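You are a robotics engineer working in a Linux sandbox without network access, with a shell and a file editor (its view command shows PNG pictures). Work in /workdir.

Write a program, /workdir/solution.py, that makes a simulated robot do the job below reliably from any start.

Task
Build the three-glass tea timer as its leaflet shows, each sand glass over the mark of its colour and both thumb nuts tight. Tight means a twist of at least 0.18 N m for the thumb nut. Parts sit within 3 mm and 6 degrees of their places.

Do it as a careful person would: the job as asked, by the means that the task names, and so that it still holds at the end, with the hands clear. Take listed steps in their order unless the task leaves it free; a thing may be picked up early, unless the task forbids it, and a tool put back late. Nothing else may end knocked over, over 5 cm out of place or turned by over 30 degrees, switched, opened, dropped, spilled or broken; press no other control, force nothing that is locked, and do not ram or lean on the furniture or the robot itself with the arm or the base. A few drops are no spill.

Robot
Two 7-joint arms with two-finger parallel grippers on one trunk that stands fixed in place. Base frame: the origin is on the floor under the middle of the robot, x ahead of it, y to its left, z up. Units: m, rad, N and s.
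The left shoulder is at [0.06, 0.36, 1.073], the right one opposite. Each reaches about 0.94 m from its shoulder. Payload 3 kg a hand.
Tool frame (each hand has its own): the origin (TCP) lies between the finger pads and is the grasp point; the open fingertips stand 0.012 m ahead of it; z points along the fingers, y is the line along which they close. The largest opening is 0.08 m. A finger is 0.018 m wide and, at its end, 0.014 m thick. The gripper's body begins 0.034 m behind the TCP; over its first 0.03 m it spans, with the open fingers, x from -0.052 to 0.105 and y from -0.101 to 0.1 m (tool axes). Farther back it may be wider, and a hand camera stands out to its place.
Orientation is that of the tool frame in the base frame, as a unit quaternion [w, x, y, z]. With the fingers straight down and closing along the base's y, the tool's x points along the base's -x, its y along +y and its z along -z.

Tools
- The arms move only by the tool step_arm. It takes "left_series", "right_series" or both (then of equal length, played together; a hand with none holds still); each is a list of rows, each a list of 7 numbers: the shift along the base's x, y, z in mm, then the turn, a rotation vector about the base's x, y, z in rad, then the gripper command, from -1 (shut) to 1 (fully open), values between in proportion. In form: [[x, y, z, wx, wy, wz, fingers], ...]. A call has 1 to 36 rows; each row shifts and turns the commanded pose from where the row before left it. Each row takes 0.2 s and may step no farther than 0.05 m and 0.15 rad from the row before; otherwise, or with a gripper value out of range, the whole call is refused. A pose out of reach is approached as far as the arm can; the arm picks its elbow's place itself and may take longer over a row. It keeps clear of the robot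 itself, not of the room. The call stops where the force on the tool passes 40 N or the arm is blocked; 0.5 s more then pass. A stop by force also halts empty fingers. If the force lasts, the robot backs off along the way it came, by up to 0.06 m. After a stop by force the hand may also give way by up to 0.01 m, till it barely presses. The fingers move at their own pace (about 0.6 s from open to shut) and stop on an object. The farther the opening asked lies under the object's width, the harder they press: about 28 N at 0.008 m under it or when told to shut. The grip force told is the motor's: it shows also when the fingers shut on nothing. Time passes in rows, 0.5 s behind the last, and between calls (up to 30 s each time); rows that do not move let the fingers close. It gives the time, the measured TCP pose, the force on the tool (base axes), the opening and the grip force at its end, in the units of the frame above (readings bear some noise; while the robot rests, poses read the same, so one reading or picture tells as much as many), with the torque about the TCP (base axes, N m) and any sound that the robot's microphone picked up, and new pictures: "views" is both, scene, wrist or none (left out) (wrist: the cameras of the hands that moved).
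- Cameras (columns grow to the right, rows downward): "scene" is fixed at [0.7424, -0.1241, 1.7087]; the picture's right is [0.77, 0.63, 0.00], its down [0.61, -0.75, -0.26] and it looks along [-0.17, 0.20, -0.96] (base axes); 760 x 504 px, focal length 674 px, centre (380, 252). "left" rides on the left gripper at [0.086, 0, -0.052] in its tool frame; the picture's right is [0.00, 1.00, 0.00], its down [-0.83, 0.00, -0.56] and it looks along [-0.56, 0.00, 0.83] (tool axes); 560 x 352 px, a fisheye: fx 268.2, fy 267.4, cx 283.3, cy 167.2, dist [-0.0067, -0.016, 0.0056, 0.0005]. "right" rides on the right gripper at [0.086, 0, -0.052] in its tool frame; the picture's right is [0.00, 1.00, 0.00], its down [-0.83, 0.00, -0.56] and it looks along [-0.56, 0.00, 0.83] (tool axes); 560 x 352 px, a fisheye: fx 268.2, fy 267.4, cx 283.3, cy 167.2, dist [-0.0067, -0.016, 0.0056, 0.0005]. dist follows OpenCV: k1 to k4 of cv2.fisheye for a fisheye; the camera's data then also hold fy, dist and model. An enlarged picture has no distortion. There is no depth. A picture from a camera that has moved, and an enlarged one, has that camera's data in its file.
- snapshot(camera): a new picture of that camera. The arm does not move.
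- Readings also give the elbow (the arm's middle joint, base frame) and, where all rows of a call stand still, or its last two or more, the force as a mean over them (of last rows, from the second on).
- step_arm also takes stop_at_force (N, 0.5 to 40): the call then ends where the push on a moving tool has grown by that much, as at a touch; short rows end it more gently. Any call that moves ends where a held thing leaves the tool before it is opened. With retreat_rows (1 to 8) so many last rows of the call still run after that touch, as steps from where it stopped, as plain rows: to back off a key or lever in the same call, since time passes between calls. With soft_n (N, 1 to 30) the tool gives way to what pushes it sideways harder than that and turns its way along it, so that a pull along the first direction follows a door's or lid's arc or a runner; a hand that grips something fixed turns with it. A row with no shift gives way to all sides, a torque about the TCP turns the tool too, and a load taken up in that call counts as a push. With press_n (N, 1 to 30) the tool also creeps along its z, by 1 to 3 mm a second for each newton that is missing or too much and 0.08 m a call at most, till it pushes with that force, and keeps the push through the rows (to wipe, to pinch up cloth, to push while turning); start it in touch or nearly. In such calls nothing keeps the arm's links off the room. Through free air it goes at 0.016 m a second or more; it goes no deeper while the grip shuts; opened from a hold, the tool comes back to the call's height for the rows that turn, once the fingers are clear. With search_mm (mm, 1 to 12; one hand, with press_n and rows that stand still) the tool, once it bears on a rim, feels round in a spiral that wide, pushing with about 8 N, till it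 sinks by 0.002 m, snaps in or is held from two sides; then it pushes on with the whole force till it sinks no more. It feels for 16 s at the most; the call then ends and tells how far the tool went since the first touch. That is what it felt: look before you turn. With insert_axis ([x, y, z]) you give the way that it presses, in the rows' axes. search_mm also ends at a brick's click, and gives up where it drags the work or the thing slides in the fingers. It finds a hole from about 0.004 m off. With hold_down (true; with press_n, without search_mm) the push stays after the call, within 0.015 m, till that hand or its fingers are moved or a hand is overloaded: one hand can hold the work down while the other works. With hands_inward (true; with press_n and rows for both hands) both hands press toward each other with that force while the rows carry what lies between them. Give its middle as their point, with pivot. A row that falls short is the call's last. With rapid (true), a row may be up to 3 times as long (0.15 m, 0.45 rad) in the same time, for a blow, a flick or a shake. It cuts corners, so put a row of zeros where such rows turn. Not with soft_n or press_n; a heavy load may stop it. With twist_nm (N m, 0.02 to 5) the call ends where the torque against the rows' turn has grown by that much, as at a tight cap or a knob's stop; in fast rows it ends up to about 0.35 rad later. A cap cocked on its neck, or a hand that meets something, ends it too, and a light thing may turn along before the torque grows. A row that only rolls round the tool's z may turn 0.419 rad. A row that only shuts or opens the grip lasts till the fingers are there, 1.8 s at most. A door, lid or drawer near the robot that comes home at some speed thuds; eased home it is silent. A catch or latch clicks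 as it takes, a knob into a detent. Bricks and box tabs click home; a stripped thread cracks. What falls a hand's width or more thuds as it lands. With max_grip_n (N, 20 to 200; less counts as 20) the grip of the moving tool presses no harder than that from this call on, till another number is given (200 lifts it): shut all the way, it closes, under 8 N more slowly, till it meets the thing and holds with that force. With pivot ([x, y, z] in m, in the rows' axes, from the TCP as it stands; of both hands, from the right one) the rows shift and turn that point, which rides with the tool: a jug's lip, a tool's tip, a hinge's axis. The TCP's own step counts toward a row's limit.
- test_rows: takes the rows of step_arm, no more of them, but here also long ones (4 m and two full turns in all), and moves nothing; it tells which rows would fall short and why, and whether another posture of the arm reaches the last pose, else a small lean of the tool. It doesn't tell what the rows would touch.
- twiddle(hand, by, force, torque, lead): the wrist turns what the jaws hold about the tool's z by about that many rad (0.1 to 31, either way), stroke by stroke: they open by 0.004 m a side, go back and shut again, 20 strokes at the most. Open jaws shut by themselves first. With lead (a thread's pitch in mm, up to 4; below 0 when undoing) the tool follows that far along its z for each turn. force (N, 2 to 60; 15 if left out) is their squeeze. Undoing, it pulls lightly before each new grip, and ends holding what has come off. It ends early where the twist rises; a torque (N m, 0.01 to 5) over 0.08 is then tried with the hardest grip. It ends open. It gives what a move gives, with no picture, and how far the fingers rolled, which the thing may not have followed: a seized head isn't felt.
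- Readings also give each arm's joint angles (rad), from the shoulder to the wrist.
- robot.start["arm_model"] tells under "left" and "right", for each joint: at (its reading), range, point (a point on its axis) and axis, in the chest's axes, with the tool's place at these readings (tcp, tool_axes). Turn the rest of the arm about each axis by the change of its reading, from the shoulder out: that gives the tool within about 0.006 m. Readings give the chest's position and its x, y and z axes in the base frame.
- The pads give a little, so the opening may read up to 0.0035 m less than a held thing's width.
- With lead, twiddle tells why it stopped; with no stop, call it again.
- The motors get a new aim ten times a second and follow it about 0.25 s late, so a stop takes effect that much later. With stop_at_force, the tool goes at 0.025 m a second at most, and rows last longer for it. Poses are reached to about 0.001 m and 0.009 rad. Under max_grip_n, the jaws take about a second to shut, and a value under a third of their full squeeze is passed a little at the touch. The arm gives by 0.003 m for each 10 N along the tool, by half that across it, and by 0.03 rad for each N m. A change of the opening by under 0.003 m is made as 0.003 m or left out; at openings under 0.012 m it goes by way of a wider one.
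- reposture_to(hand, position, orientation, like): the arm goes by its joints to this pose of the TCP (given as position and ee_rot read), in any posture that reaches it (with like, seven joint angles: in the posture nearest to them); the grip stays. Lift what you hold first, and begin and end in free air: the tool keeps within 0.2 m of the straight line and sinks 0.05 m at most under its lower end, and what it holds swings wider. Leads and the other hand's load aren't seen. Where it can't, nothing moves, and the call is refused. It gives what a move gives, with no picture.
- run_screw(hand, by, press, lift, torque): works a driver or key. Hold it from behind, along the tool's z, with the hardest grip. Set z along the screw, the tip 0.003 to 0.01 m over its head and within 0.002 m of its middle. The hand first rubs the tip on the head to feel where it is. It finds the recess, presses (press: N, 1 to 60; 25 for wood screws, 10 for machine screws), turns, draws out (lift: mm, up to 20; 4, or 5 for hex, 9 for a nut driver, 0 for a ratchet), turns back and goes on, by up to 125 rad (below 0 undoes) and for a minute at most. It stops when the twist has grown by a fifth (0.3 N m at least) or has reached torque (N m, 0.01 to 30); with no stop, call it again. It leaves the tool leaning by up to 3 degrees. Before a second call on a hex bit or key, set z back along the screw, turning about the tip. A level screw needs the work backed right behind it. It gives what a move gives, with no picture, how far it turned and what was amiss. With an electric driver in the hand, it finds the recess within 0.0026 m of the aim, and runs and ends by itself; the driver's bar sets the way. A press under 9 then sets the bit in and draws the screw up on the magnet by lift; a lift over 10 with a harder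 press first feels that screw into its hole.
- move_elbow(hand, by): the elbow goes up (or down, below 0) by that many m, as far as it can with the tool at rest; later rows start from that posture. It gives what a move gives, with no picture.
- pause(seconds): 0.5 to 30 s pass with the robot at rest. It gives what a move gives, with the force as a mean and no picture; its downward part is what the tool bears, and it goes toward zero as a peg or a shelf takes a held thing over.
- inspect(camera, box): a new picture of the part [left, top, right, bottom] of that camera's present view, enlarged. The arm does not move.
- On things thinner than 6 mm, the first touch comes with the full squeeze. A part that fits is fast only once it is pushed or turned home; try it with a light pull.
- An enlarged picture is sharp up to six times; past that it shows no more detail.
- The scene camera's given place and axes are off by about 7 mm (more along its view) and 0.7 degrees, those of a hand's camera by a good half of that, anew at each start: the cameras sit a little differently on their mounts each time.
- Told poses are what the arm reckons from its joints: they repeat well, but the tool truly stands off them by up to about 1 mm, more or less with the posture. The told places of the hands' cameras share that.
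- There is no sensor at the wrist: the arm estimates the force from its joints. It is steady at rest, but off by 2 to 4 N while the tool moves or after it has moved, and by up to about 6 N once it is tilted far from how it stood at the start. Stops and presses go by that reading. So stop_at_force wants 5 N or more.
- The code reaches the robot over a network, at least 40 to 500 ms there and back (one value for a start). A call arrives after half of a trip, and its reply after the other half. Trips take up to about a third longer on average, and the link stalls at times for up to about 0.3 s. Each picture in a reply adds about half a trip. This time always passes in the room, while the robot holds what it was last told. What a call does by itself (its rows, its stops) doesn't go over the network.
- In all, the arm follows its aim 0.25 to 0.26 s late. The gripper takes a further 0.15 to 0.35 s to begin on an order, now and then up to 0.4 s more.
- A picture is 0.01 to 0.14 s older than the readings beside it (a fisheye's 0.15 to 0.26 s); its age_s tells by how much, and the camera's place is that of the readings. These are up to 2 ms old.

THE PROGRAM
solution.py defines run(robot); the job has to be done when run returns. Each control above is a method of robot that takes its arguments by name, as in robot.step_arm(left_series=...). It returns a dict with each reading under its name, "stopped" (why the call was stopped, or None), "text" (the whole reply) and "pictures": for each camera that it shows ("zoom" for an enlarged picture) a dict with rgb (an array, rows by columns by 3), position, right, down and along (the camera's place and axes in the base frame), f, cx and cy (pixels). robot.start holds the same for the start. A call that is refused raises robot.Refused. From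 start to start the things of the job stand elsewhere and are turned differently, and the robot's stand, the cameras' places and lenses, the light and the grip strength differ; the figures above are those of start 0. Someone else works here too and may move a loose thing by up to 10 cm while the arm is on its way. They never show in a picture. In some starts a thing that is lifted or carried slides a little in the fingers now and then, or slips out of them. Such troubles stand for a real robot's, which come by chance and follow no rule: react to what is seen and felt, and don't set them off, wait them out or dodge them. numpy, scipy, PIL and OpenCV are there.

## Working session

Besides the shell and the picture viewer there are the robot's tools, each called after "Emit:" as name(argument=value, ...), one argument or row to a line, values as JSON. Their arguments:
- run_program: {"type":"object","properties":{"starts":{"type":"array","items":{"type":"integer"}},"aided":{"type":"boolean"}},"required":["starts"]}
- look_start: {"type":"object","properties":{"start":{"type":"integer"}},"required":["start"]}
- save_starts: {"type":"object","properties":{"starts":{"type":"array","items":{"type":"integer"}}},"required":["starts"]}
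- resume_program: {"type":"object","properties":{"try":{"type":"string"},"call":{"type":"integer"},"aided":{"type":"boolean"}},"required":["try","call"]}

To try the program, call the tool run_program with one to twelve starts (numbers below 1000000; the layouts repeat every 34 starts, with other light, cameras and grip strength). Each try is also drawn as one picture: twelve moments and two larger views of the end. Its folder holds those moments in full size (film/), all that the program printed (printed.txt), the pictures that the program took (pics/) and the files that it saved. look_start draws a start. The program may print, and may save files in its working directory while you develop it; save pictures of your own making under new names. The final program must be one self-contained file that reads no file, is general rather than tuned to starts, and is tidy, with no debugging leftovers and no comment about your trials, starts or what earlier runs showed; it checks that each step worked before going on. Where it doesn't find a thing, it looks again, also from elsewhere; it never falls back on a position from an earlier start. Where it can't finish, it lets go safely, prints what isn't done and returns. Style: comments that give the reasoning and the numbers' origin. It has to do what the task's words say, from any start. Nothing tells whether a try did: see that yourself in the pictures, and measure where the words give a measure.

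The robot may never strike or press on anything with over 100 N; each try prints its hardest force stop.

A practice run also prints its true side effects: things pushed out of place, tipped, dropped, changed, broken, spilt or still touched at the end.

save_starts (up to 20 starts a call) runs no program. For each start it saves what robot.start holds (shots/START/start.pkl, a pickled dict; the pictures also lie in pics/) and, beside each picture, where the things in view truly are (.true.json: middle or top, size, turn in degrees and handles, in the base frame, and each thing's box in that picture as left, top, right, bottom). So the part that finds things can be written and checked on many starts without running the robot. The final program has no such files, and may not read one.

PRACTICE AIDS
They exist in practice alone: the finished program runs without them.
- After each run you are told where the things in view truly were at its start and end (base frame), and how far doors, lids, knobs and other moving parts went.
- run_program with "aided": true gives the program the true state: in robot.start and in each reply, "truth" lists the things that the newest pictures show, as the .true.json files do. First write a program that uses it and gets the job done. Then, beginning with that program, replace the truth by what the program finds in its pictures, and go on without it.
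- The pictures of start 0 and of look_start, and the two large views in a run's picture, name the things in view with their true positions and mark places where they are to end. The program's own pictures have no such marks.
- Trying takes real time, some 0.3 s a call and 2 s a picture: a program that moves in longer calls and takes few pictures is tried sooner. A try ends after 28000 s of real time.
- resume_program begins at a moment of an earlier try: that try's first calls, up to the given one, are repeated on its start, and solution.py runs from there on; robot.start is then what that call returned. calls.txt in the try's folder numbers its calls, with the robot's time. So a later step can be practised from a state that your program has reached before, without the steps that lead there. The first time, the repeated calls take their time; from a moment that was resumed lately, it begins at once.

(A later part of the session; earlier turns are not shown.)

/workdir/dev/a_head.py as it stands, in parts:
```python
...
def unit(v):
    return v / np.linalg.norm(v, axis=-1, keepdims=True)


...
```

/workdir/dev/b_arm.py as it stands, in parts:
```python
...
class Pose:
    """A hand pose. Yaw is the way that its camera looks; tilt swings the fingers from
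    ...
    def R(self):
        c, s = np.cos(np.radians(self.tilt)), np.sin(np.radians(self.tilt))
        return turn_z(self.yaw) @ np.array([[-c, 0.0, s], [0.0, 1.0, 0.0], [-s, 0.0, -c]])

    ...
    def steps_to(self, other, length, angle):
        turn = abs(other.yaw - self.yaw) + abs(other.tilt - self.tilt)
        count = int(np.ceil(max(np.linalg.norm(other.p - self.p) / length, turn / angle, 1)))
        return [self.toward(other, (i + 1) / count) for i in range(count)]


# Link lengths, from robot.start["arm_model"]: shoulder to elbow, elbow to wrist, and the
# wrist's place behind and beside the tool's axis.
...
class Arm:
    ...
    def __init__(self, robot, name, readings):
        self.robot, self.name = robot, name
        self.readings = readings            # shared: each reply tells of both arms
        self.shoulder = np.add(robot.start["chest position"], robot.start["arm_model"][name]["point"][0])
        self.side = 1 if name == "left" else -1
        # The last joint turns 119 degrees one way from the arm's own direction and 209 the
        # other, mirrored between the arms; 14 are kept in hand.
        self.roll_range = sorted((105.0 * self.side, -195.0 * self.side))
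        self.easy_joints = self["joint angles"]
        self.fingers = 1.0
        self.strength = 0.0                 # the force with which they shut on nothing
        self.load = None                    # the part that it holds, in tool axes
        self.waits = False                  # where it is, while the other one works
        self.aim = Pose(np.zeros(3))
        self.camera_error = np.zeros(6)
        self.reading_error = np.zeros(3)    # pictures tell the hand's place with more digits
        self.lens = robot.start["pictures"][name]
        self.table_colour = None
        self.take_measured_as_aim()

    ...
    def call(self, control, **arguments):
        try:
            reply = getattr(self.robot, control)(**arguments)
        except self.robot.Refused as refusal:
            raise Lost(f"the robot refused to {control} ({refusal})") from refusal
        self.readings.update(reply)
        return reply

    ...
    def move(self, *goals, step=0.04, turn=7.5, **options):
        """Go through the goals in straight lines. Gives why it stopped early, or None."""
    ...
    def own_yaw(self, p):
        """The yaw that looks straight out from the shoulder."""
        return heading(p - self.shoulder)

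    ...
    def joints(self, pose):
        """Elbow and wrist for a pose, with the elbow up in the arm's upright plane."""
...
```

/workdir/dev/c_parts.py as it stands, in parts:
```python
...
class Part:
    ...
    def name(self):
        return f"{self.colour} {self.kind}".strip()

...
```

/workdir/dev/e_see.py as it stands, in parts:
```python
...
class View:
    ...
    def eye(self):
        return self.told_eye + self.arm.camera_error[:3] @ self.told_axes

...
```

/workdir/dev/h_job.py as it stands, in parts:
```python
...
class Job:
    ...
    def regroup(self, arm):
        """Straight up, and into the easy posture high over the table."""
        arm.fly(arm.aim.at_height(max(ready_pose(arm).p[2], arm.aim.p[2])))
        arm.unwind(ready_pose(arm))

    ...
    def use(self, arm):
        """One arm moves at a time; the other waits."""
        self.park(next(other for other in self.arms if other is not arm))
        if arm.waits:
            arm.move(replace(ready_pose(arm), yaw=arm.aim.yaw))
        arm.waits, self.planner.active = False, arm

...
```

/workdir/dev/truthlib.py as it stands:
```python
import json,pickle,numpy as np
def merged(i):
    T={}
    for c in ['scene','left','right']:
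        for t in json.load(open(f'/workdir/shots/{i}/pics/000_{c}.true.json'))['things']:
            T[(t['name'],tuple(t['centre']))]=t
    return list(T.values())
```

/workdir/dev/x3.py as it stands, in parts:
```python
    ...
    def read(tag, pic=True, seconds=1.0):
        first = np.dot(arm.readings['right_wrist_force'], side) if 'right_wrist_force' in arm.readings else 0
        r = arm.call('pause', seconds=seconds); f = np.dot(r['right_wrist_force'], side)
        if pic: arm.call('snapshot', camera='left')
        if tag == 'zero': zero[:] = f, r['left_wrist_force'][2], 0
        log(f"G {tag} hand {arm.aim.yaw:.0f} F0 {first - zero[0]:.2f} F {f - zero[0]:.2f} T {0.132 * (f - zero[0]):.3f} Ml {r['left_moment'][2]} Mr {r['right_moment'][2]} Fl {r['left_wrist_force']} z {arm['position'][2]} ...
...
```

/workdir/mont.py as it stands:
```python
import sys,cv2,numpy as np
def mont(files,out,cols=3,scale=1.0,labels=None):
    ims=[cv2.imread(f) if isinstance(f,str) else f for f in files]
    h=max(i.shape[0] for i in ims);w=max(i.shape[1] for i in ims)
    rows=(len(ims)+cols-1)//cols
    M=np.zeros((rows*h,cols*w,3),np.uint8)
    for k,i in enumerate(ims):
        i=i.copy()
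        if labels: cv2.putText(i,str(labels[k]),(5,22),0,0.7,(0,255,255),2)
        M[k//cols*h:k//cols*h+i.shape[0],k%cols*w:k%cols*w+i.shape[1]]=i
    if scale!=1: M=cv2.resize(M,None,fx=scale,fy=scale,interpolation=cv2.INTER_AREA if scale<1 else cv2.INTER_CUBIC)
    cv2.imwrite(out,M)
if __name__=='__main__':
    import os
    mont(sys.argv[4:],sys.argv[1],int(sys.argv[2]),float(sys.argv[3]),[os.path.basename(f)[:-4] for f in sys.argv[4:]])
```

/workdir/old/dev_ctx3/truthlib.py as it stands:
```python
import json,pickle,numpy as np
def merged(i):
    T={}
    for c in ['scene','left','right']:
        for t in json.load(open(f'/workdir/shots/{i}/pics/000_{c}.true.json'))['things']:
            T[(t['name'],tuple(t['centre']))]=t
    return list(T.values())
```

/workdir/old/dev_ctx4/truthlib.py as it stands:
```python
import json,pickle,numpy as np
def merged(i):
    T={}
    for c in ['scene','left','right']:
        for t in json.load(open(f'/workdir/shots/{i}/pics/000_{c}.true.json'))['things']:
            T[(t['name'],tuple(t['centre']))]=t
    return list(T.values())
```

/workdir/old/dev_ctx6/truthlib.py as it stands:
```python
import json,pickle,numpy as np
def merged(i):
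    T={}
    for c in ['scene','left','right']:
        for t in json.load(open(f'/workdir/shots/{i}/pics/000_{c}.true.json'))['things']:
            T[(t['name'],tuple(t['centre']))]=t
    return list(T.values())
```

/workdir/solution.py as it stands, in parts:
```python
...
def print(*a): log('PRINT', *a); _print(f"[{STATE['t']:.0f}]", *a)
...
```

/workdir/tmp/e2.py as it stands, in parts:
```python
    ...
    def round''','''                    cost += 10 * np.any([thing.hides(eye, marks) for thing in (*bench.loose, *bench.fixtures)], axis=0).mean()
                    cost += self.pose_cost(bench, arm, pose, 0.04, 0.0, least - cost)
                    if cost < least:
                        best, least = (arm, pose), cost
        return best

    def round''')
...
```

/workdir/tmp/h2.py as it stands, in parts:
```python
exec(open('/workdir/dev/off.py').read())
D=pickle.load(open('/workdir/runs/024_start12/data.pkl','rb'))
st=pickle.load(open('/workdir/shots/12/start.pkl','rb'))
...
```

```bash
cd /workdir; cp -r dev old/dev_ctx7; cat > dev/x5.py <<'EOF'

import pickle
def run(robot):
    job = Job(robot); L, Rr = job.arms
    np.set_printoptions(suppress=True, precision=3, linewidth=200)
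    out = []
    def sw(a):
        e, w = np.subtract(a.joints(a.aim), a.shoulder); ax = unit(w); m = np.array(a['elbow']) - a.shoulder
        e = e - (e @ ax) * ax; m = m - (m @ ax) * ax
        return -a.side * np.degrees(np.arctan2(np.cross(e, m) @ ax, e @ m))
    def show(a, tag):
        out.append((a.name, tag, a.aim.p, a.aim.yaw, a.aim.tilt, a['joint angles'], a['elbow'], a.readings['t']))
        print(a.name[0], tag, f"t {a.readings['t']:.0f} roll {a.side * (a.aim.yaw - a.own_yaw(a.aim.p)):.0f} sw {sw(a):.0f} ey {a['elbow'][1]:.2f} q7 {a['joint angles'][6]:.2f}")
    job.use(L); job.regroup(L)
    p = np.array([0.66, 0.0, 1.03])
    def roll(a, r, **k): a.move(Pose(p, a.own_yaw(p) + a.side * r), **k); show(a, 'roll')
    roll(L, 0); roll(L, 90)
    for r in (0, -90, -135, -180, -90, 0, 90, -180, 90, -180, 90): roll(L, r, turn=15)
    for k in range(2):
        was = L.position; r = L.call('move_elbow', hand='left', by=0.3); show(L, 'elbow'); print(L.position - was, r['stopped'], r['text'][:300])
    for r in (-180,): roll(L, r, turn=15)
    was = L.position; r = L.call('move_elbow', hand='left', by=0.3); show(L, 'elbow'); print(L.position - was, r['stopped'], r['text'][:300])
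    for r in (-90, 90): roll(L, r, turn=15)
    was = L.position; r = L.call('move_elbow', hand='left', by=0.3); show(L, 'elbow'); print(L.position - was, r['stopped'], r['text'][:300])
    for k in range(3):
        for q, y in (((0.45, -0.05, 1.03), -30), ((0.75, -0.05, 1.03), -30), ((0.75, 0.2, 1.03), -30), ((0.45, 0.2, 1.03), -30)):
            L.move(Pose(np.array(q), y)); show(L, 'loop')
    pickle.dump(dict(out=out, model=robot.start['arm_model'], chest=robot.start['chest position']), open('data.pkl', 'wb'))
EOF
cd dev; cat a_head.py b_arm.py c_parts.py d_bench.py e_see.py f_find.py g_plan.py h_job.py x5.py > ../solution.py; cd ..; python3 - <<'EOF'
import pickle,numpy as np
st=pickle.load(open('/workdir/shots/12/start.pkl','rb'))
m=st['arm_model']['left']
for k,v in m.items(): print(k,np.round(v,3).tolist())
EOF
```

```text
at [0.029, -0.058, 0.038, 2.332, 0.003, 0.867, 0.064]
range [[-2.862, 2.862], [-1.728, 1.728], [-2.862, 2.862], [0.105, 3.037], [-2.862, 2.862], [-0.576, 3.124], [-3.648, 2.077]]
point [[0.06, 0.36, 0.0], [0.06, 0.36, 0.0], [0.042, 0.36, 0.316], [0.124, 0.355, 0.32], [0.469, 0.332, 0.135], [0.469, 0.332, 0.135], [0.557, 0.327, 0.028]]
axis [[0.0, 0.0, -1.0], [0.029, 1.0, 0.0], [0.058, -0.002, -0.998], [0.066, 0.998, 0.002], [-0.761, 0.049, 0.647], [0.065, 0.998, 0.0], [-0.0, 0.0, 1.0]]Traceback (most recent call last):
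  File "<stdin>", line 4, in <module>
    return _wrapfunc(a, 'round', decimals=decimals, out=out)
    return _wrapit(obj, method, *args, **kwds)
    result = getattr(arr, method)(*args, **kwds)
numpy._core._exceptions._UFuncOutputCastingError: Cannot cast ufunc 'multiply' output from dtype('float64') to dtype('bool') with casting rule 'same_kind'
```

Emit:
run_program(
  starts=[12],
  aided=true,
)

```text
start 12: the program ran to its end; ended at 86 s after 37 calls; force stops 0; side effects: none; picture: runs/027_start12/film.png
truly, at the start (base frame, m): timer base middle [0.788, -0.013, 0.793], turned 99.0 degrees; green sand glass middle [0.627, 0.223, 0.787], turned -82.0 degrees; yellow sand glass middle [0.609, 0.354, 0.787], turned -82.0 degrees; red sand glass middle [0.618, 0.288, 0.787], turned -82.0 degrees; timer pillar middle [0.677, -0.027, 0.787], turned -109.0 degrees; timer pillar middle [0.654, -0.093, 0.787], turned -109.0 degrees; timer top bar middle [0.735, 0.267, 0.751], turned -98.0 degrees; thumb nut middle [0.686, 0.042, 0.738], turned 120.0 degrees; thumb nut middle [0.632, -0.226, 0.738], turned 46.0 degrees; sand glass rack middle [0.618, 0.288, 0.738], turned -82.0 degrees; small hibiscus syrup bottle middle [0.662, -0.3, 0.79], turned -90.0 degrees; ribbed rest middle [0.735, 0.267, 0.738], turned -98.0 degrees; small tea syrup bottle middle [0.752, -0.22, 0.79], turned -90.0 degrees; peg board middle [0.665, -0.06, 0.747], turned -109.0 degrees; small mint syrup bottle middle [0.792, -0.3, 0.79], turned -90.0 degrees
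truly, at the end (base frame, m): timer base middle [0.788, -0.013, 0.793], turned 99.0 degrees; green sand glass middle [0.627, 0.223, 0.787], turned -82.0 degrees; yellow sand glass middle [0.609, 0.354, 0.787], turned -82.0 degrees; red sand glass middle [0.618, 0.288, 0.787], turned -82.0 degrees; timer pillar middle [0.677, -0.027, 0.787], turned -109.0 degrees; timer pillar middle [0.654, -0.093, 0.787], turned -109.0 degrees; timer top bar middle [0.735, 0.267, 0.751], turned -98.0 degrees; thumb nut middle [0.686, 0.042, 0.738], turned 120.0 degrees; thumb nut middle [0.632, -0.226, 0.738], turned 46.0 degrees; sand glass rack middle [0.618, 0.288, 0.738], turned -82.0 degrees; ribbed rest middle [0.735, 0.267, 0.738], turned -98.0 degrees; peg board middle [0.665, -0.06, 0.747], turned -109.0 degrees
.27 q7 -1.48
l roll t 19 roll -135 sw 15 ey 0.28 q7 -2.22
l roll t 20 roll -180 sw 20 ey 0.29 q7 -2.96
l roll t 22 roll -90 sw 11 ey 0.27 q7 -1.47
l roll t 24 roll 0 sw 4 ey 0.25 q7 0.04
l roll t 25 roll 90 sw -3 ey 0.24 q7 1.55
l roll t 30 roll -180 sw 20 ey 0.29 q7 -2.97
l roll t 34 roll 90 sw -4 ey 0.24 q7 1.55
l roll t 38 roll -180 sw 19 ey 0.29 q7 -2.97
l roll t 42 roll 90 sw -4 ey 0.23 q7 1.54
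l elbow t 43 roll 90 sw -4 ey 0.23 q7 1.54
[ 0.  0. -0.] None t: 43.1
left_position: [0.6603, -0.0002, 1.03]
left_ee_rot: [0.001, -0.493, 0.87, 0.0]
left_wrist_force: [1.3, 0.6, -0.1]
left_moment: [-0.16, 0.03, 0.0]
left_width: 0.0801
left_grip_force: 0.0
left_joint angles: [0.637, 0.51, -0.122, 1.461, 0.063, 1.173, 1.538]
left_elbow: [0.247, 0.2341, 1.3089]
l
l elbow t 44 roll 90 sw -4 ey 0.23 q7 1.54
[ 0. -0.  0.] None t: 44.0
left_position: [0.6603, -0.0003, 1.0301]
left_ee_rot: [0.001, -0.493, 0.87, 0.0]
left_wrist_force: [1.2, 0.7, 0.0]
left_moment: [-0.16, 0.01, 0.0]
left_width: 0.0801
left_grip_force: 0.1
left_joint angles: [0.637, 0.51, -0.122, 1.461, 0.063, 1.173, 1.538]
left_elbow: [0.247, 0.2341, 1.3089]

l roll t 48 roll -180 sw 19 ey 0.29 q7 -2.97
l elbow t 49 roll -180 sw 13 ey 0.28 q7 -3.03
[ 0.002  0.002 -0.001] None t: 49.3
left_position: [0.6616, 0.0022, 1.03]
left_ee_rot: [0.001, 0.964, -0.265, 0.0]
left_wrist_force: [1.9, 0.8, -1.4]
left_moment: [-0.1, 0.2, 0.01]
left_width: 0.0801
left_grip_force: 0.1
left_joint angles: [0.236, 0.538, 0.389, 1.456, -0.209, 1.189, -3.026]
left_elbow: [0.2739, 0.277, 1.305]
l
l roll t 51 roll -90 sw 6 ey 0.26 q7 -1.52
l roll t 54 roll 90 sw -9 ey 0.22 q7 1.48
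l elbow t 55 roll 90 sw -9 ey 0.22 q7 1.48
[0. 0. 0.] None t: 55.2
left_position: [0.6601, 0.0005, 1.0307]
left_ee_rot: [0.0, -0.492, 0.871, -0.001]
left_wrist_force: [2.2, 0.0, -1.0]
left_moment: [0.08, 0.33, -0.06]
left_width: 0.0801
left_grip_force: 0.1
left_joint angles: [0.771, 0.522, -0.297, 1.459, 0.159, 1.182, 1.48]
left_elbow: [0.2391, 0.2202, 1.30
l loop t 58 roll 16 sw -0 ey 0.28 q7 0.28
l loop t 61 roll 1 sw -25 ey 0.19 q7 0.00
l loop t 63 roll -17 sw -5 ey 0.29 q7 -0.35
l loop t 65 roll -8 sw 2 ey 0.38 q7 -0.10
l loop t 67 roll 16 sw 1 ey 0.28 q7 0.30
l loop t 70 roll 1 sw 5 ey 0.20 q7 0.03
l loop t 72 roll -17 sw -1 ey 0.31 q7 -0.31
l loop t 75 roll -8 sw -1 ey 0.36 q7 -0.15
l loop t 78 roll 16 sw 2 ey 0.29 q7 0.31
l loop t 80 roll 1 sw 20 ey 0.20 q7 0.05
l loop t 83 roll -17 sw 3 ey 0.31 q7 -0.27
l loop t 86 roll -8 sw -3 ey 0.35 q7 -0.18
```

```bash
cd /workdir; grep -E "^l " runs/027_start12/printed.txt; python3 - <<'EOF'
import pickle,numpy as np
D=pickle.load(open('/workdir/runs/027_start12/data.pkl','rb'))
for o in D['out']: print(o[1],np.round(o[2],2),round(o[3]),o[5],o[6])
EOF
```

```text
l roll t 11 roll 0 sw 4 ey 0.25 q7 0.04
l roll t 14 roll 90 sw -3 ey 0.23 q7 1.54
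l roll t 16 roll 0 sw 4 ey 0.25 q7 0.04
l roll t 18 roll -90 sw 11 ey 0.27 q7 -1.48
l roll t 19 roll -135 sw 15 ey 0.28 q7 -2.22
l roll t 20 roll -180 sw 20 ey 0.29 q7 -2.96
l roll t 22 roll -90 sw 11 ey 0.27 q7 -1.47
l roll t 24 roll 0 sw 4 ey 0.25 q7 0.04
l roll t 25 roll 90 sw -3 ey 0.24 q7 1.55
l roll t 30 roll -180 sw 20 ey 0.29 q7 -2.97
l roll t 34 roll 90 sw -4 ey 0.24 q7 1.55
l roll t 38 roll -180 sw 19 ey 0.29 q7 -2.97
l roll t 42 roll 90 sw -4 ey 0.23 q7 1.54
l elbow t 43 roll 90 sw -4 ey 0.23 q7 1.54
l elbow t 44 roll 90 sw -4 ey 0.23 q7 1.54
l roll t 48 roll -180 sw 19 ey 0.29 q7 -2.97
l elbow t 49 roll -180 sw 13 ey 0.28 q7 -3.03
l roll t 51 roll -90 sw 6 ey 0.26 q7 -1.52
l roll t 54 roll 90 sw -9 ey 0.22 q7 1.48
l elbow t 55 roll 90 sw -9 ey 0.22 q7 1.48
l loop t 58 roll 16 sw -0 ey 0.28 q7 0.28
l loop t 61 roll 1 sw -25 ey 0.19 q7 0.00
l loop t 63 roll -17 sw -5 ey 0.29 q7 -0.35
l loop t 65 roll -8 sw 2 ey 0.38 q7 -0.10
l loop t 67 roll 16 sw 1 ey 0.28 q7 0.30
l loop t 70 roll 1 sw 5 ey 0.20 q7 0.03
l loop t 72 roll -17 sw -1 ey 0.31 q7 -0.31
l loop t 75 roll -8 sw -1 ey 0.36 q7 -0.15
l loop t 78 roll 16 sw 2 ey 0.29 q7 0.31
l loop t 80 roll 1 sw 20 ey 0.20 q7 0.05
l loop t 83 roll -17 sw 3 ey 0.31 q7 -0.27
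l loop t 86 roll -8 sw -3 ey 0.35 q7 -0.18
roll [0.66 0.   1.03] -31 [0.445, 0.508, 0.12, 1.463, -0.059, 1.175, 0.035] [0.2591, 0.254, 1.309]
roll [0.66 0.   1.03] 59 [0.621, 0.51, -0.105, 1.459, 0.058, 1.176, 1.539] [0.249, 0.235, 1.309]
roll [0.66 0.   1.03] -31 [0.438, 0.513, 0.131, 1.454, -0.073, 1.182, 0.038] [0.2602, 0.254, 1.308]
roll [0.66 0.   1.03] -121 [0.281, 0.531, 0.335, 1.454, -0.185, 1.187, -1.477] [0.2709, 0.2709, 1.3059]
roll [0.66 0.   1.03] -166 [0.187, 0.548, 0.457, 1.457, -0.251, 1.194, -2.22] [0.2769, 0.282, 1.3041]
roll [0.66 0.   1.03] -211 [0.094, 0.578, 0.583, 1.454, -0.33, 1.206, -2.965] [0.285, 0.293, 1.2999]
roll [0.66 0.   1.03] -121 [0.271, 0.531, 0.344, 1.459, -0.18, 1.185, -1.466] [0.2708, 0.272, 1.306]
roll [0.66 0.   1.03] -31 [0.45, 0.508, 0.113, 1.463, -0.058, 1.173, 0.038] [0.259, 0.254, 1.309]
roll [0.66 0.   1.03] 59 [0.628, 0.504, -0.112, 1.47, 0.059, 1.166, 1.548] [0.247, 0.2363, 1.3099]
roll [0.66 0.   1.03] -211 [0.101, 0.578, 0.574, 1.45, -0.325, 1.21, -2.967] [0.2849, 0.292, 1.3]
roll [0.66 0.   1.03] 59 [0.634, 0.506, -0.119, 1.468, 0.063, 1.166, 1.546] [0.247, 0.2351, 1.3101]
roll [0.66 0.   1.03] -211 [0.105, 0.576, 0.569, 1.45, -0.319, 1.21, -2.972] [0.2839, 0.2918, 1.3001]
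roll [0.66 0.   1.03] 59 [0.637, 0.51, -0.122, 1.461, 0.065, 1.173, 1.545] [0.247, 0.2341, 1.3089]
elbow [0.66 0.   1.03] 59 [0.637, 0.51, -0.122, 1.461, 0.063, 1.173, 1.538] [0.247, 0.2341, 1.3089]
elbow [0.66 0.   1.03] 59 [0.637, 0.51, -0.122, 1.461, 0.063, 1.173, 1.538] [0.247, 0.2341, 1.3089]
roll [0.66 0.   1.03] -211 [0.103, 0.571, 0.571, 1.459, -0.323, 1.201, -2.971] [0.2829, 0.2919, 1.3011]
elbow [0.66 0.   1.03] -211 [0.236, 0.538, 0.389, 1.456, -0.209, 1.189, -3.026] [0.2739, 0.277, 1.305]
roll [0.66 0.   1.03] -121 [0.407, 0.518, 0.169, 1.447, -0.087, 1.19, -1.517] [0.2631, 0.257, 1.307]
roll [0.66 0.   1.03] 59 [0.773, 0.524, -0.297, 1.459, 0.161, 1.18, 1.484] [0.2391, 0.2202, 1.3071]
elbow [0.66 0.   1.03] 59 [0.771, 0.522, -0.297, 1.459, 0.159, 1.182, 1.48] [0.2391, 0.2202, 1.3071]
loop [ 0.45 -0.05  1.03] -30 [0.841, 0.093, -0.031, 2.063, 0.003, 0.983, 0.284] [0.1358, 0.2788, 1.3801]
loop [ 0.73 -0.05  1.03] -30 [0.581, 1.079, -0.12, 0.482, 0.108, 1.583, 0.002] [0.3309, 0.1938, 1.1498]
loop [0.75 0.2  1.03] -30 [0.347, 0.545, -0.159, 1.407, 0.094, 1.196, -0.347] [0.2839, 0.2929, 1.301]
loop [0.45 0.2  1.03] -30 [0.501, -0.335, -0.11, 2.541, -0.044, 0.929, -0.099] [0.0409, 0.381, 1.3981]
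loop [ 0.45 -0.05  1.03] -30 [0.672, 0.098, 0.141, 2.058, -0.016, 0.99, 0.298] [0.14, 0.281, 1.3801]
loop [ 0.73 -0.05  1.03] -30 [0.538, 1.073, 0.026, 0.49, -0.021, 1.578, 0.026] [0.3309, 0.1958, 1.1512]
loop [0.75 0.2  1.03] -30 [0.239, 0.536, -0.019, 1.412, 0.016, 1.192, -0.307] [0.2861, 0.3059, 1.303]
loop [0.45 0.2  1.03] -30 [0.323, -0.33, 0.065, 2.534, 0.023, 0.937, -0.15] [0.0352, 0.3629, 1.399]
loop [ 0.45 -0.05  1.03] -30 [0.492, 0.096, 0.323, 2.061, -0.04, 0.991, 0.314] [0.1431, 0.2861, 1.3799]
loop [ 0.73 -0.05  1.03] -30 [0.503, 1.075, 0.148, 0.487, -0.133, 1.585, 0.049] [0.3318, 0.1969, 1.1511]
loop [0.75 0.2  1.03] -30 [0.169, 0.543, 0.079, 1.405, -0.038, 1.197, -0.271] [0.2891, 0.3142, 1.301]
loop [0.45 0.2  1.03] -30 [0.232, -0.332, 0.152, 2.536, 0.068, 0.935, -0.185] [0.032, 0.354, 1.3978]
```

```bash
cd /workdir; cat > tmp/ik.py <<'EOF'
exec(open('/workdir/dev/off.py').read())
D=pickle.load(open('/workdir/runs/027_start12/data.pkl','rb'))
def fk(name,q):
    m=D['model'][name]; P=np.array(m['point'],float); A=np.array(m['axis'],float); t=np.array(m['tcp'],float); T=np.array(m['tool_axes'],float).T
    for i in range(7):
        Rr=Rotation.from_rotvec(A[i]*(q[i]-m['at'][i])).as_matrix()
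        P[i+1:]=P[i]+(P[i+1:]-P[i])@Rr.T; A[i+1:]=A[i+1:]@Rr.T; t=P[i]+Rr@(t-P[i]); T=Rr@T
    return P+D['chest'],A,t+D['chest'],T
def track(name,q,poses,W=np.ones(7),k0=0,rest=None):
    q=np.array(q,float); path=[]
    for pose in poses:
        for _ in range(3):
            P,A,t,T=fk(name,q); J=np.vstack([np.cross(A,t-P).T,A.T])
            e=np.r_[pose.p-t,Rotation.from_matrix(pose.R@T.T).as_rotvec()]
            Ji=(W[:,None]*J.T)@np.linalg.inv((J*W)@J.T+1e-5*np.eye(6))
            q=q+Ji@e
        path.append(P[3])
    return q,np.array(path)
if __name__=='__main__':
  O=D['out']; q=O[0][5]; prev=Pose(O[0][2],O[0][3],O[0][4])
  for a,o in zip(O,O[1:]):
    g=Pose(o[2],o[3],o[4])
    if o[1]=='elbow': q=o[5]; continue
    q,_=track('left',q,prev.steps_to(g,0.01,3)); prev=g
    print(o[1],round(o[3]),np.round(q-o[5],2),o[5][2])
EOF
python3 tmp/ik.py; cat dev/off.py | head -75; cat tmp/p2.py
```

```text
roll 59 [ 0.01 -0.   -0.01  0.    0.   -0.   -0.  ] -0.105
roll -31 [ 0.01 -0.   -0.01  0.01  0.01 -0.01 -0.  ] 0.131
roll -121 [-0.02  0.    0.02  0.   -0.01 -0.    0.01] 0.335
roll -166 [-0.01  0.01  0.02 -0.   -0.01  0.    0.01] 0.457
roll -211 [-0.01  0.01  0.02 -0.   -0.01  0.01  0.01] 0.583
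roll -121 [-0.01  0.    0.01 -0.   -0.01  0.    0.  ] 0.344
roll -31 [-0.    0.    0.01 -0.   -0.    0.   -0.  ] 0.113
roll 59 [ 0.    0.01 -0.   -0.01  0.    0.01 -0.01] -0.112
roll -211 [-0.02  0.01  0.02  0.   -0.01  0.    0.01] 0.574
roll 59 [-0.    0.    0.   -0.01 -0.    0.01 -0.01] -0.119
roll -211 [-0.02  0.01  0.03  0.   -0.02  0.    0.01] 0.569
roll 59 [-0.01 -0.    0.01 -0.   -0.    0.   -0.01] -0.122
roll -211 [-0.01  0.01  0.02 -0.01 -0.01  0.01  0.01] 0.571
roll -121 [ 0.01 -0.01 -0.02  0.01  0.01 -0.01 -0.01] 0.169
roll 59 [ 0.01  0.   -0.02 -0.    0.01  0.   -0.01] -0.297
loop -30 [ 0.03  0.   -0.03 -0.    0.    0.   -0.  ] -0.031
loop -30 [-0.   -0.02  0.01  0.03 -0.01 -0.02  0.  ] -0.12
loop -30 [ 0.03  0.   -0.04  0.    0.02  0.   -0.01] -0.159
loop -30 [ 0.02  0.   -0.02 -0.   -0.01  0.01  0.01] -0.11
loop -30 [ 0.05 -0.   -0.05  0.    0.01 -0.   -0.  ] 0.141
loop -30 [ 0.01 -0.03 -0.02  0.05  0.01 -0.03 -0.  ] 0.026
loop -30 [ 0.03  0.   -0.03 -0.    0.01  0.   -0.  ] -0.019
loop -30 [ 0.05 -0.   -0.04  0.   -0.01 -0.    0.01] 0.065
loop -30 [ 0.06  0.   -0.06 -0.    0.01 -0.   -0.01] 0.323
loop -30 [-0.   -0.02 -0.01  0.03  0.01 -0.02 -0.  ] 0.148
loop -30 [-0.03 -0.    0.04  0.   -0.03 -0.    0.01] 0.079
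loop -30 [-0.04 -0.    0.04  0.    0.01  0.   -0.01] 0.152
"""offline helpers"""
import pickle, glob, json, sys, os, numpy as np, cv2
sys.path.insert(0,'/workdir')
from mont import mont
np.set_printoptions(suppress=True,precision=4,linewidth=220)
MODS=[m for m in ['a_head','b_arm','c_parts','d_bench','e_see','f_find','g_plan','h_job'] if os.path.exists(f'/workdir/dev/{m}.py')]
for _m in MODS: exec(compile(open(f'/workdir/dev/{_m}.py').read(),_m,'exec'))
class FakeArm:
    def __init__(s,name): s.name=name; s.camera_error=np.zeros(6); s.table_colour=None; s.w=0.08
    def __getitem__(s,k): return s.w
def draw(view,parts,scale=1,others=(),gamma=0.7,col=(0,255,0)):
    im=(np.clip(view.rgb[:,:,::-1]/255,0,1)**gamma*255).astype(np.uint8).copy()
    im=cv2.resize(im,None,fx=scale,fy=scale,interpolation=cv2.INTER_CUBIC)
    for p in parts:
        for o in outlines(view,p,[q for q in list(parts)+list(others) if q is not p]):
            for u in view.pixels(o.points): cv2.circle(im,tuple(np.round(((u+.5)*scale-.5)*16).astype(int)),12,col,-1,cv2.LINE_AA,4)
    return im
def table_colour(pics):
    px=np.vstack([p['rgb'][::3,::3].reshape(-1,3) for p in pics]).astype(float)+6
    l=np.log(px); a=l[:,0]-l[:,1]; b=l[:,1]-l[:,2]
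    ok=(b>0.15)&(a>0.1)&(px.sum(1)>np.median(px.sum(1)))
    return np.median(px[ok],axis=0)-6
def load11(s):
    d=pickle.load(open(f'/workdir/runs/011_start{s}/data.pkl','rb'))
    arms={h:FakeArm(h) for h in ('left','right')}; V={}
    for h,a in arms.items(): a.table_colour=table_colour([v['pic'] for v in d['views'] if v['hand']==h and v['tag']=='survey'])
    for v in d['views']:
        a=arms[v['hand']]; a.w=v['st'][v['hand']+'_width']; V.setdefault((v['tag'],v['hand']),[]).append(View(a,v['pic']))
    return d['truth'],arms,V
def calib_truth(arm,views,base,lock=(0.01,0.01,0,0,0,0.1)):
    spread=np.r_[lock,[0.005]*3,[0.008]*3]
    for reach in (0.01,0.008,0.006,0.004,0.003,0.002,0.001,0.001,0.001):
        edges,rates=[],[]
        for view in views:
            for o in outlines(view,base):
                edges.append(Edges.of(o,reach)); rates.append(np.c_[edges[-1].rates(base.p,np.eye(3)),-edges[-1].rates(view.eye,view.told_axes.T)])
        step=robust_step(rates,edges,np.r_[np.zeros(6),arm.camera_error],spread,reach)
        [base]=moved([base],step[:6],base.p,np.eye(3)); arm.camera_error=arm.camera_error+step[6:]
    return base,sharpness(edges)
def plane_pic(view,origin,ex,ey,rx,ry,step,gamma=0.7):
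    X,Y=np.meshgrid(np.arange(rx[0],rx[1]+1e-9,step),np.arange(ry[0],ry[1]+1e-9,step))
    P=origin+X[...,None]*ex+Y[...,None]*ey
    return sample(view.rgb,view.pixels(P)),X,Y
S15=[34,37,41,46,52,56,57,62,66,67]
def truth_parts(T):
    K={'timer base':('base',''),'timer pillar':('pillar',''),'timer top bar':('bar',''),'thumb nut':('nut',''),'red sand glass':('glass','red'),'green sand glass':('glass','green'),'yellow sand glass':('glass','yellow')}
    out=[]
    for t in T:
        if t['name'] in K:
            k,c=K[t['name']]; p=Part(k,np.array([*t['centre'][:2],0.73+HOLDER_LIFT.get(k,0)]),turn_z(t['yaw']),c)
            if not any(q.name==p.name and flat_distance(q.p,p.p)<0.01 for q in out): out.append(p)
    return out
def load15(s,cal=True):
    d=pickle.load(open(f'/workdir/runs/015_start{s}/data.pkl','rb'))
    arms={h:FakeArm(h) for h in ('left','right')}; V={}
    for h,a in arms.items(): a.table_colour=table_colour([v['pic'] for v in d['views'] if v['hand']==h and v['tag']=='survey'])
    for v in d['views']:
        a=arms[v['hand']]; a.w=v['st'][v['hand']+'_width']; V.setdefault((v['tag'],v['hand']),[]).append(View(a,v['pic']))
    f=f'/workdir/tmp/cal{s}.pkl'
    if cal and os.path.exists(f):
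        for h,e in pickle.load(open(f,'rb')).items(): arms[h].camera_error=e
    return d['truth'],truth_parts(d['truth']),arms,V
def mkview(d):
    a=FakeArm(d['hand']); a.camera_error=d['err']; a.table_colour=d['col']; a.w=d['w']
    pic=dict(d['pic'])
    if pic['rgb'].ndim<3: pic['rgb']=cv2.imdecode(pic['rgb'],1)
    return View(a,pic)
def loadfit(f):
    d=pickle.load(open(f,'rb')); return mkview(d),d
def loadsurvey(f):
    d=pickle.load(open(f,'rb')); P=lambda L:[Part(*q) for q in L]
    return [mkview(v) for v in d['views']],d,P(d['timer']),P(d['fixtures']),P(d['loose'])
def loadbench(f):
    V,d,T,F,L=loadsurvey(f)
    return V,Bench(d['table'],d['on_table'],T[0],d['marks'],tuple(Seat(*s) for s in d['filled']),tuple(L),tuple(F),d['clutter'])
exec(open('/workdir/dev/off.py').read())
sys.path.insert(0,'/workdir/dev'); from truthlib import merged
import time
class R0:
    def __init__(s,i): s.start=pickle.load(open(f'/workdir/shots/{i}/start.pkl','rb'))
def true_bench(i):
    T=merged(i); P=truth_parts(T); base=[p for p in P if p.kind=='base'][0]; loose=[p for p in P if p is not base]
    fx=list(holders_under(loose,0.73)); cl=[]
    on=np.zeros(GRID.shape[:2],np.uint8)
    for t in T:
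        if t['name']=='leaflet':
            R=turn_z(t['yaw']); fx.append(Part('leaflet',np.array([*t['centre'][:2],0.73])-R[:,1]*0.193/2,R))
        if 'bottle' in t['name']: cl+=[ring(0.02,z)[::4]+[*t['centre'][:2],0] for z in np.linspace(.75,.855,5)]
    xs=[p.p[0] for p in P]; ys=[p.p[1] for p in P]
    if i in (12,26,28): on[(GRID[...,0]>0.52)&(GRID[...,0]<0.88)]=1
    else: on[(GRID[...,0]>min(xs)-0.03)&(GRID[...,1]>min(ys)-0.03)&(GRID[...,1]<0.4)]=1
    return Bench(0.73,on,base,loose=tuple(loose),fixtures=tuple(fx),clutter=np.vstack(cl) if cl else np.zeros((0,3)))
def setup(i,sl=25,sr=25):
    r=R0(i); arms=[Arm(r,h,dict(r.start)) for h in ('left','right')]; pl=Planner(arms); arms[0].strength,arms[1].strength=sl,sr; pl.active=arms[0]
    return pl,true_bench(i)
def fm(m): return 'X' if m.arm is None else f"{m.arm.name[0]}{m.part.kind[:2]}{'' if m.seat else '>'}"+(f"/{m.place.tilt:.0f}" if m.place.tilt else '')+(f'@{m.load.middle[0]*1000:.0f}' if m.part.kind=='bar' and abs(m.load.middle[0])>0.015 else '')+(f":{m.cost:.1f}" if m.cost>0.7 else '')
def ft(p,b): return 'X' if p.arm is None else (f"[{p.slide[0].name[0]} {1000*(p.slide[2].p-b.base.p)[0]:.0f},{1000*(p.slide[2].p-b.base.p)[1]:.0f},{p.slide[1][-1].yaw-p.slide[1][0].yaw:.0f}]" if p.slide else '')+f"{p.arm.name[0]}:{p.cost:.1f}w{p.stroke}t{p.stop.tilt}"
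if __name__=='__main__':
  for i in map(int,sys.argv[3:]) if len(sys.argv)>3 else range(34):
    pl,b=setup(i,*map(float,sys.argv[1:3])); t=time.time()
    m=pl.base_move(b); t1=time.time()-t; o=f'{i:2d} {t1:.0f}s '
    if m: o+=fm(m)+f'({m.target.p[0]:.2f},{m.target.p[1]:.2f},{m.target.yaw:.0f}) '; b=m.done_on(b)
    while b.empty_seats():
        m=pl.step(b)[0]; o+=fm(m)+' '
        if m.arm is None: break
        b=m.done_on(b); pl.active=m.arm
    todo=list(NUT_SEATS); t=time.time()
    while todo:
        p,seat=min(((pl.tightening(b,s),s) for s in todo),key=lambda x:x[0].cost); todo.remove(seat); o+='| '+ft(p,b)+' '
        if p.slide: b=b.plus(p.slide[2])
    print(o,f'{time.time()-t:.0f}s',flush=True)
```

```bash
cd /workdir; ls shots | tr '\n' ' '; ls shots/4 shots/4/pics; python3 mont.py tmp/m.png 3 0.55 shots/4/pics/*scene.png shots/32/pics/*scene.png shots/19/pics/*scene.png shots/31/pics/*scene.png shots/14/pics/*scene.png shots/15/pics/*scene.png; grep -E "elbow" runs/026_start19/log.txt
```

```text
0 1 10 11 12 13 14 15 16 17 18 19 2 20 21 22 23 24 25 26 27 28 29 3 30 31 32 33 4 5 6 7 8 9 shots/4:
pics
start.pkl

shots/4/pics:
000_left.json
000_left.png
000_left.true.json
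000_right.json
000_right.png
000_right.true.json
000_scene.json
000_scene.png
000_scene.true.json
[547 #295]    elbow left [0.3422, 0.4089, 1.2311] [0.6063, 0.1304, 0.7761] -45 20
```

View /workdir/tmp/m.png

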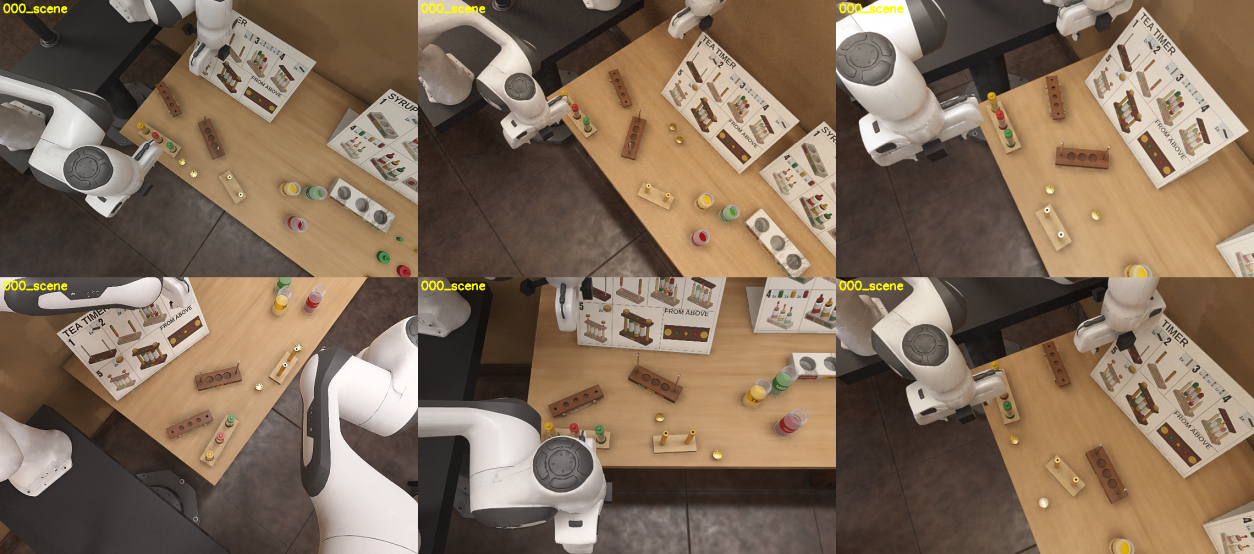

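View /workdir/runs/026_start4/film.png

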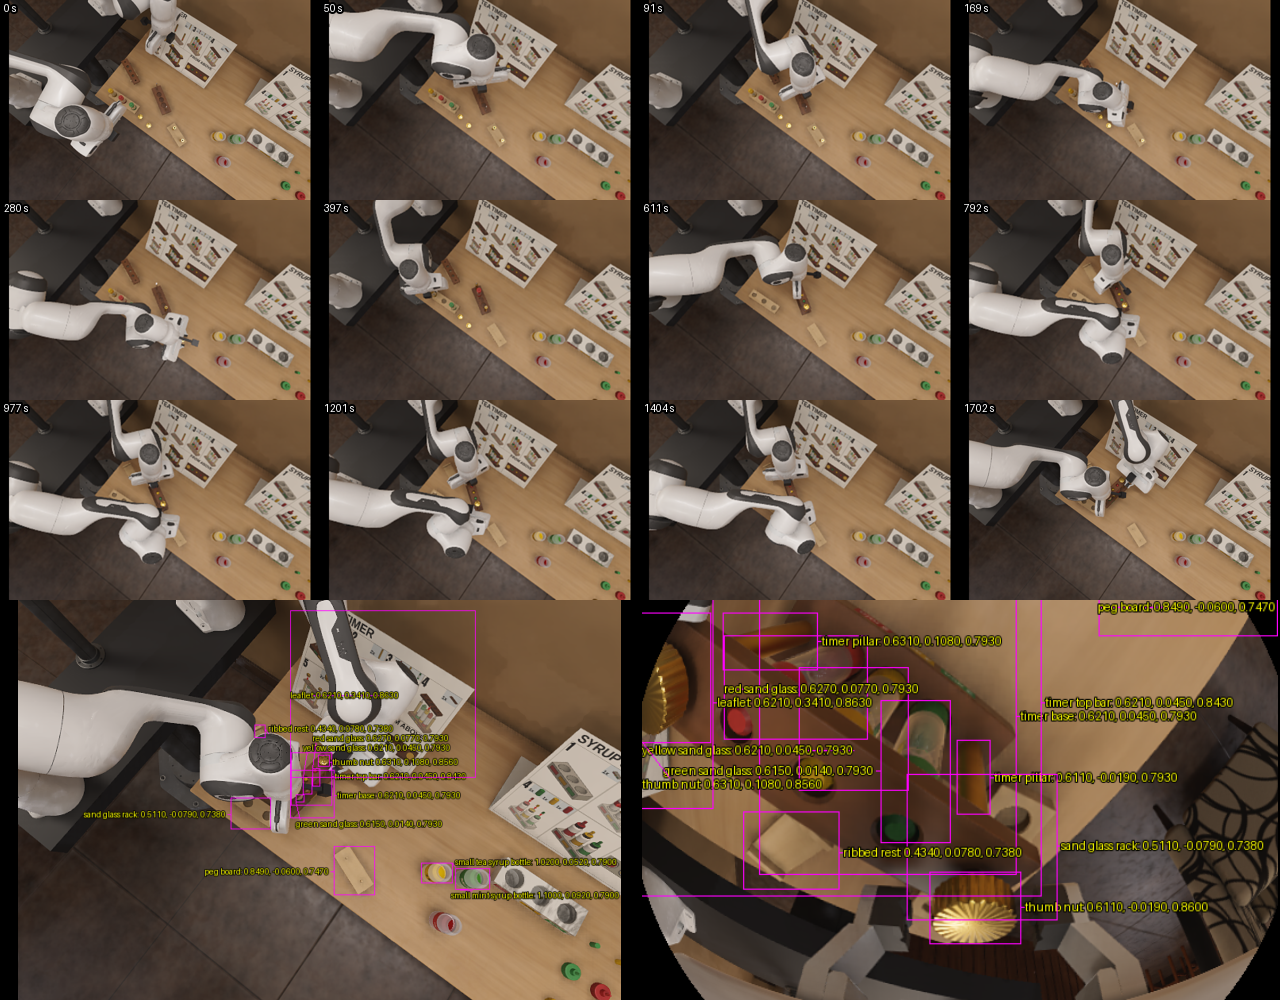

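```bash
cd /workdir; python3 - <<'EOF'
import sys; sys.path.insert(0,'/workdir/dev')
from truthlib import merged
import pickle, numpy as np
for i in range(34):
    T=merged(i); L=[t for t in T if t['name']=='leaflet']; b=[t for t in T if t['name']=='timer base'][0]
    st=pickle.load(open(f'shots/{i}/start.pkl','rb'))
    print(i,[(np.round(t['centre'][:2],2).tolist(),t['yaw']) for t in L],np.round(b['centre'][:2],2),'L',np.round(st['left_position'],2),np.round(st['left_elbow'],2))
EOF
```

```text
0 [([0.59, 0.36], 5.0)] [0.62 0.02] L [0.6  0.27 1.04] [0.15 0.35 1.39]
1 [([0.62, 0.37], -7.0)] [0.78 0.17] L [0.56 0.34 1.06] [0.11 0.36 1.4 ]
2 [([0.62, 0.35], -2.0)] [ 0.62 -0.05] L [0.59 0.31 1.02] [0.15 0.35 1.39]
3 [([0.65, 0.32], -2.0)] [0.44 0.16] L [0.52 0.31 1.02] [0.08 0.35 1.4 ]
4 [([0.62, 0.34], -1.0)] [0.67 0.05] L [0.55 0.23 0.97] [0.14 0.34 1.39]
5 [([0.56, 0.35], 9.0)] [0.62 0.1 ] L [0.45 0.29 1.07] [-0.01  0.36  1.39]
6 [([0.62, 0.38], 3.0)] [0.61 0.14] L [0.61 0.34 1.07] [0.14 0.36 1.39]
7 [([0.6, 0.45], -15.0)] [0.61 0.11] L [0.57 0.39 1.02] [0.13 0.37 1.39]
8 [([0.55, 0.34], 5.0)] [0.56 0.07] L [0.47 0.26 1.05] [0.02 0.35 1.4 ]
9 [([0.54, 0.33], 5.0)] [0.64 0.11] L [0.57 0.24 1.03] [0.14 0.34 1.39]
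10 [([0.6, 0.31], 1.0)] [0.62 0.  ] L [0.49 0.18 1.02] [0.08 0.34 1.4 ]
11 [([0.54, 0.29], 3.0)] [0.64 0.08] L [0.56 0.24 1.04] [0.12 0.34 1.39]
12 [] [ 0.79 -0.01] L [0.56 0.33 1.  ] [0.12 0.36 1.39]
13 [([0.66, 0.31], -6.0)] [0.64 0.  ] L [0.52 0.24 0.97] [0.11 0.34 1.39]
14 [([0.71, 0.32], -5.0)] [0.73 0.1 ] L [0.52 0.18 0.99] [0.12 0.34 1.39]
15 [([0.65, 0.4], 15.0)] [0.78 0.16] L [0.52 0.26 1.  ] [0.09 0.35 1.4 ]
16 [([0.69, 0.4], -20.0)] [0.4  0.19] L [0.53 0.29 0.99] [0.11 0.35 1.39]
17 [([0.66, 0.32], 5.0)] [0.61 0.03] L [0.49 0.22 1.02] [0.07 0.35 1.4 ]
18 [([0.69, 0.31], 10.0)] [0.64 0.04] L [0.57 0.35 1.08] [0.1  0.36 1.4 ]
19 [([0.64, 0.33], 1.0)] [0.67 0.09] L [0.43 0.23 0.98] [0.03 0.36 1.4 ]
20 [([0.55, 0.26], 13.0)] [ 0.63 -0.05] L [0.51 0.22 1.05] [0.07 0.35 1.4 ]
21 [([0.58, 0.33], -10.0)] [0.71 0.07] L [0.56 0.27 1.06] [0.11 0.35 1.4 ]
22 [([0.74, 0.29], 2.0)] [0.76 0.06] L [0.6  0.23 0.99] [0.18 0.34 1.38]
23 [([0.64, 0.28], 4.0)] [0.37 0.1 ] L [0.57 0.31 1.06] [0.11 0.35 1.4 ]
24 [([0.54, 0.32], 4.0)] [ 0.65 -0.02] L [0.57 0.29 1.01] [0.14 0.35 1.39]
25 [([0.56, 0.32], 9.0)] [0.51 0.05] L [0.58 0.34 1.01] [0.14 0.36 1.39]
26 [([0.92, 0.1], -74.0)] [0.7  0.11] L [0.48 0.29 1.05] [0.03 0.35 1.4 ]
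27 [([0.59, 0.28], -1.0)] [0.53 0.06] L [0.57 0.25 1.06] [0.12 0.35 1.39]
28 [] [0.77 0.13] L [0.57 0.29 1.06] [0.11 0.35 1.4 ]
29 [([0.75, 0.35], -12.0)] [0.62 0.07] L [0.5  0.22 1.08] [0.06 0.35 1.4 ]
30 [([0.53, 0.32], -17.0)] [0.61 0.06] L [0.51 0.26 1.06] [0.07 0.35 1.4 ]
31 [([0.55, 0.34], -14.0)] [0.61 0.07] L [0.6  0.27 1.06] [0.14 0.35 1.39]
32 [([0.76, 0.37], 3.0)] [0.64 0.07] L [0.53 0.37 1.04] [0.08 0.36 1.4 ]
33 [([0.64, 0.28], -7.0)] [0.79 0.08] L [0.6  0.3  1.07] [0.14 0.35 1.39]
```

```bash
cd /workdir; cat > tmp/top.py <<'EOF'
import pickle,numpy as np,cv2,sys
from PIL import Image
ims=[]
for i in map(int,sys.argv[1:]):
    st=pickle.load(open(f'/workdir/shots/{i}/start.pkl','rb')); c=st['pictures']['scene']
    s=0.004; X,Y=np.meshgrid(np.arange(0.0,1.2,s),np.arange(0.8,-0.2,-s))
    P=np.stack([X,Y,np.full_like(X,0.73)],-1)-c['position']
    z=P@np.array(c['along']); u=c['cx']+c['f']*(P@np.array(c['right']))/z; v=c['cy']+c['f']*(P@np.array(c['down']))/z
    im=cv2.remap(np.ascontiguousarray(np.array(c['rgb'],np.uint8)[:,:,::-1]),u.astype(np.float32),v.astype(np.float32),cv2.INTER_LINEAR)
    for y in (0.4,0.5,0.6): r=int((0.8-y)/s); im[r,::4]=(0,255,0)
    im[::4,int(0.33/s)]=(0,255,255)
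    cv2.putText(im,str(i),(3,15),0,0.5,(0,255,255),1); ims.append(im)
while len(ims)%5: ims.append(ims[0]*0)
cv2.imwrite('/workdir/tmp/m.png',np.vstack([np.hstack(ims[k:k+5]) for k in range(0,len(ims),5)]))
EOF
python3 tmp/top.py 20 11 23 27 4 32 22 33 10 13 9 18 24 25 17 3 14 19 8 5
```

```text
(no output)
```

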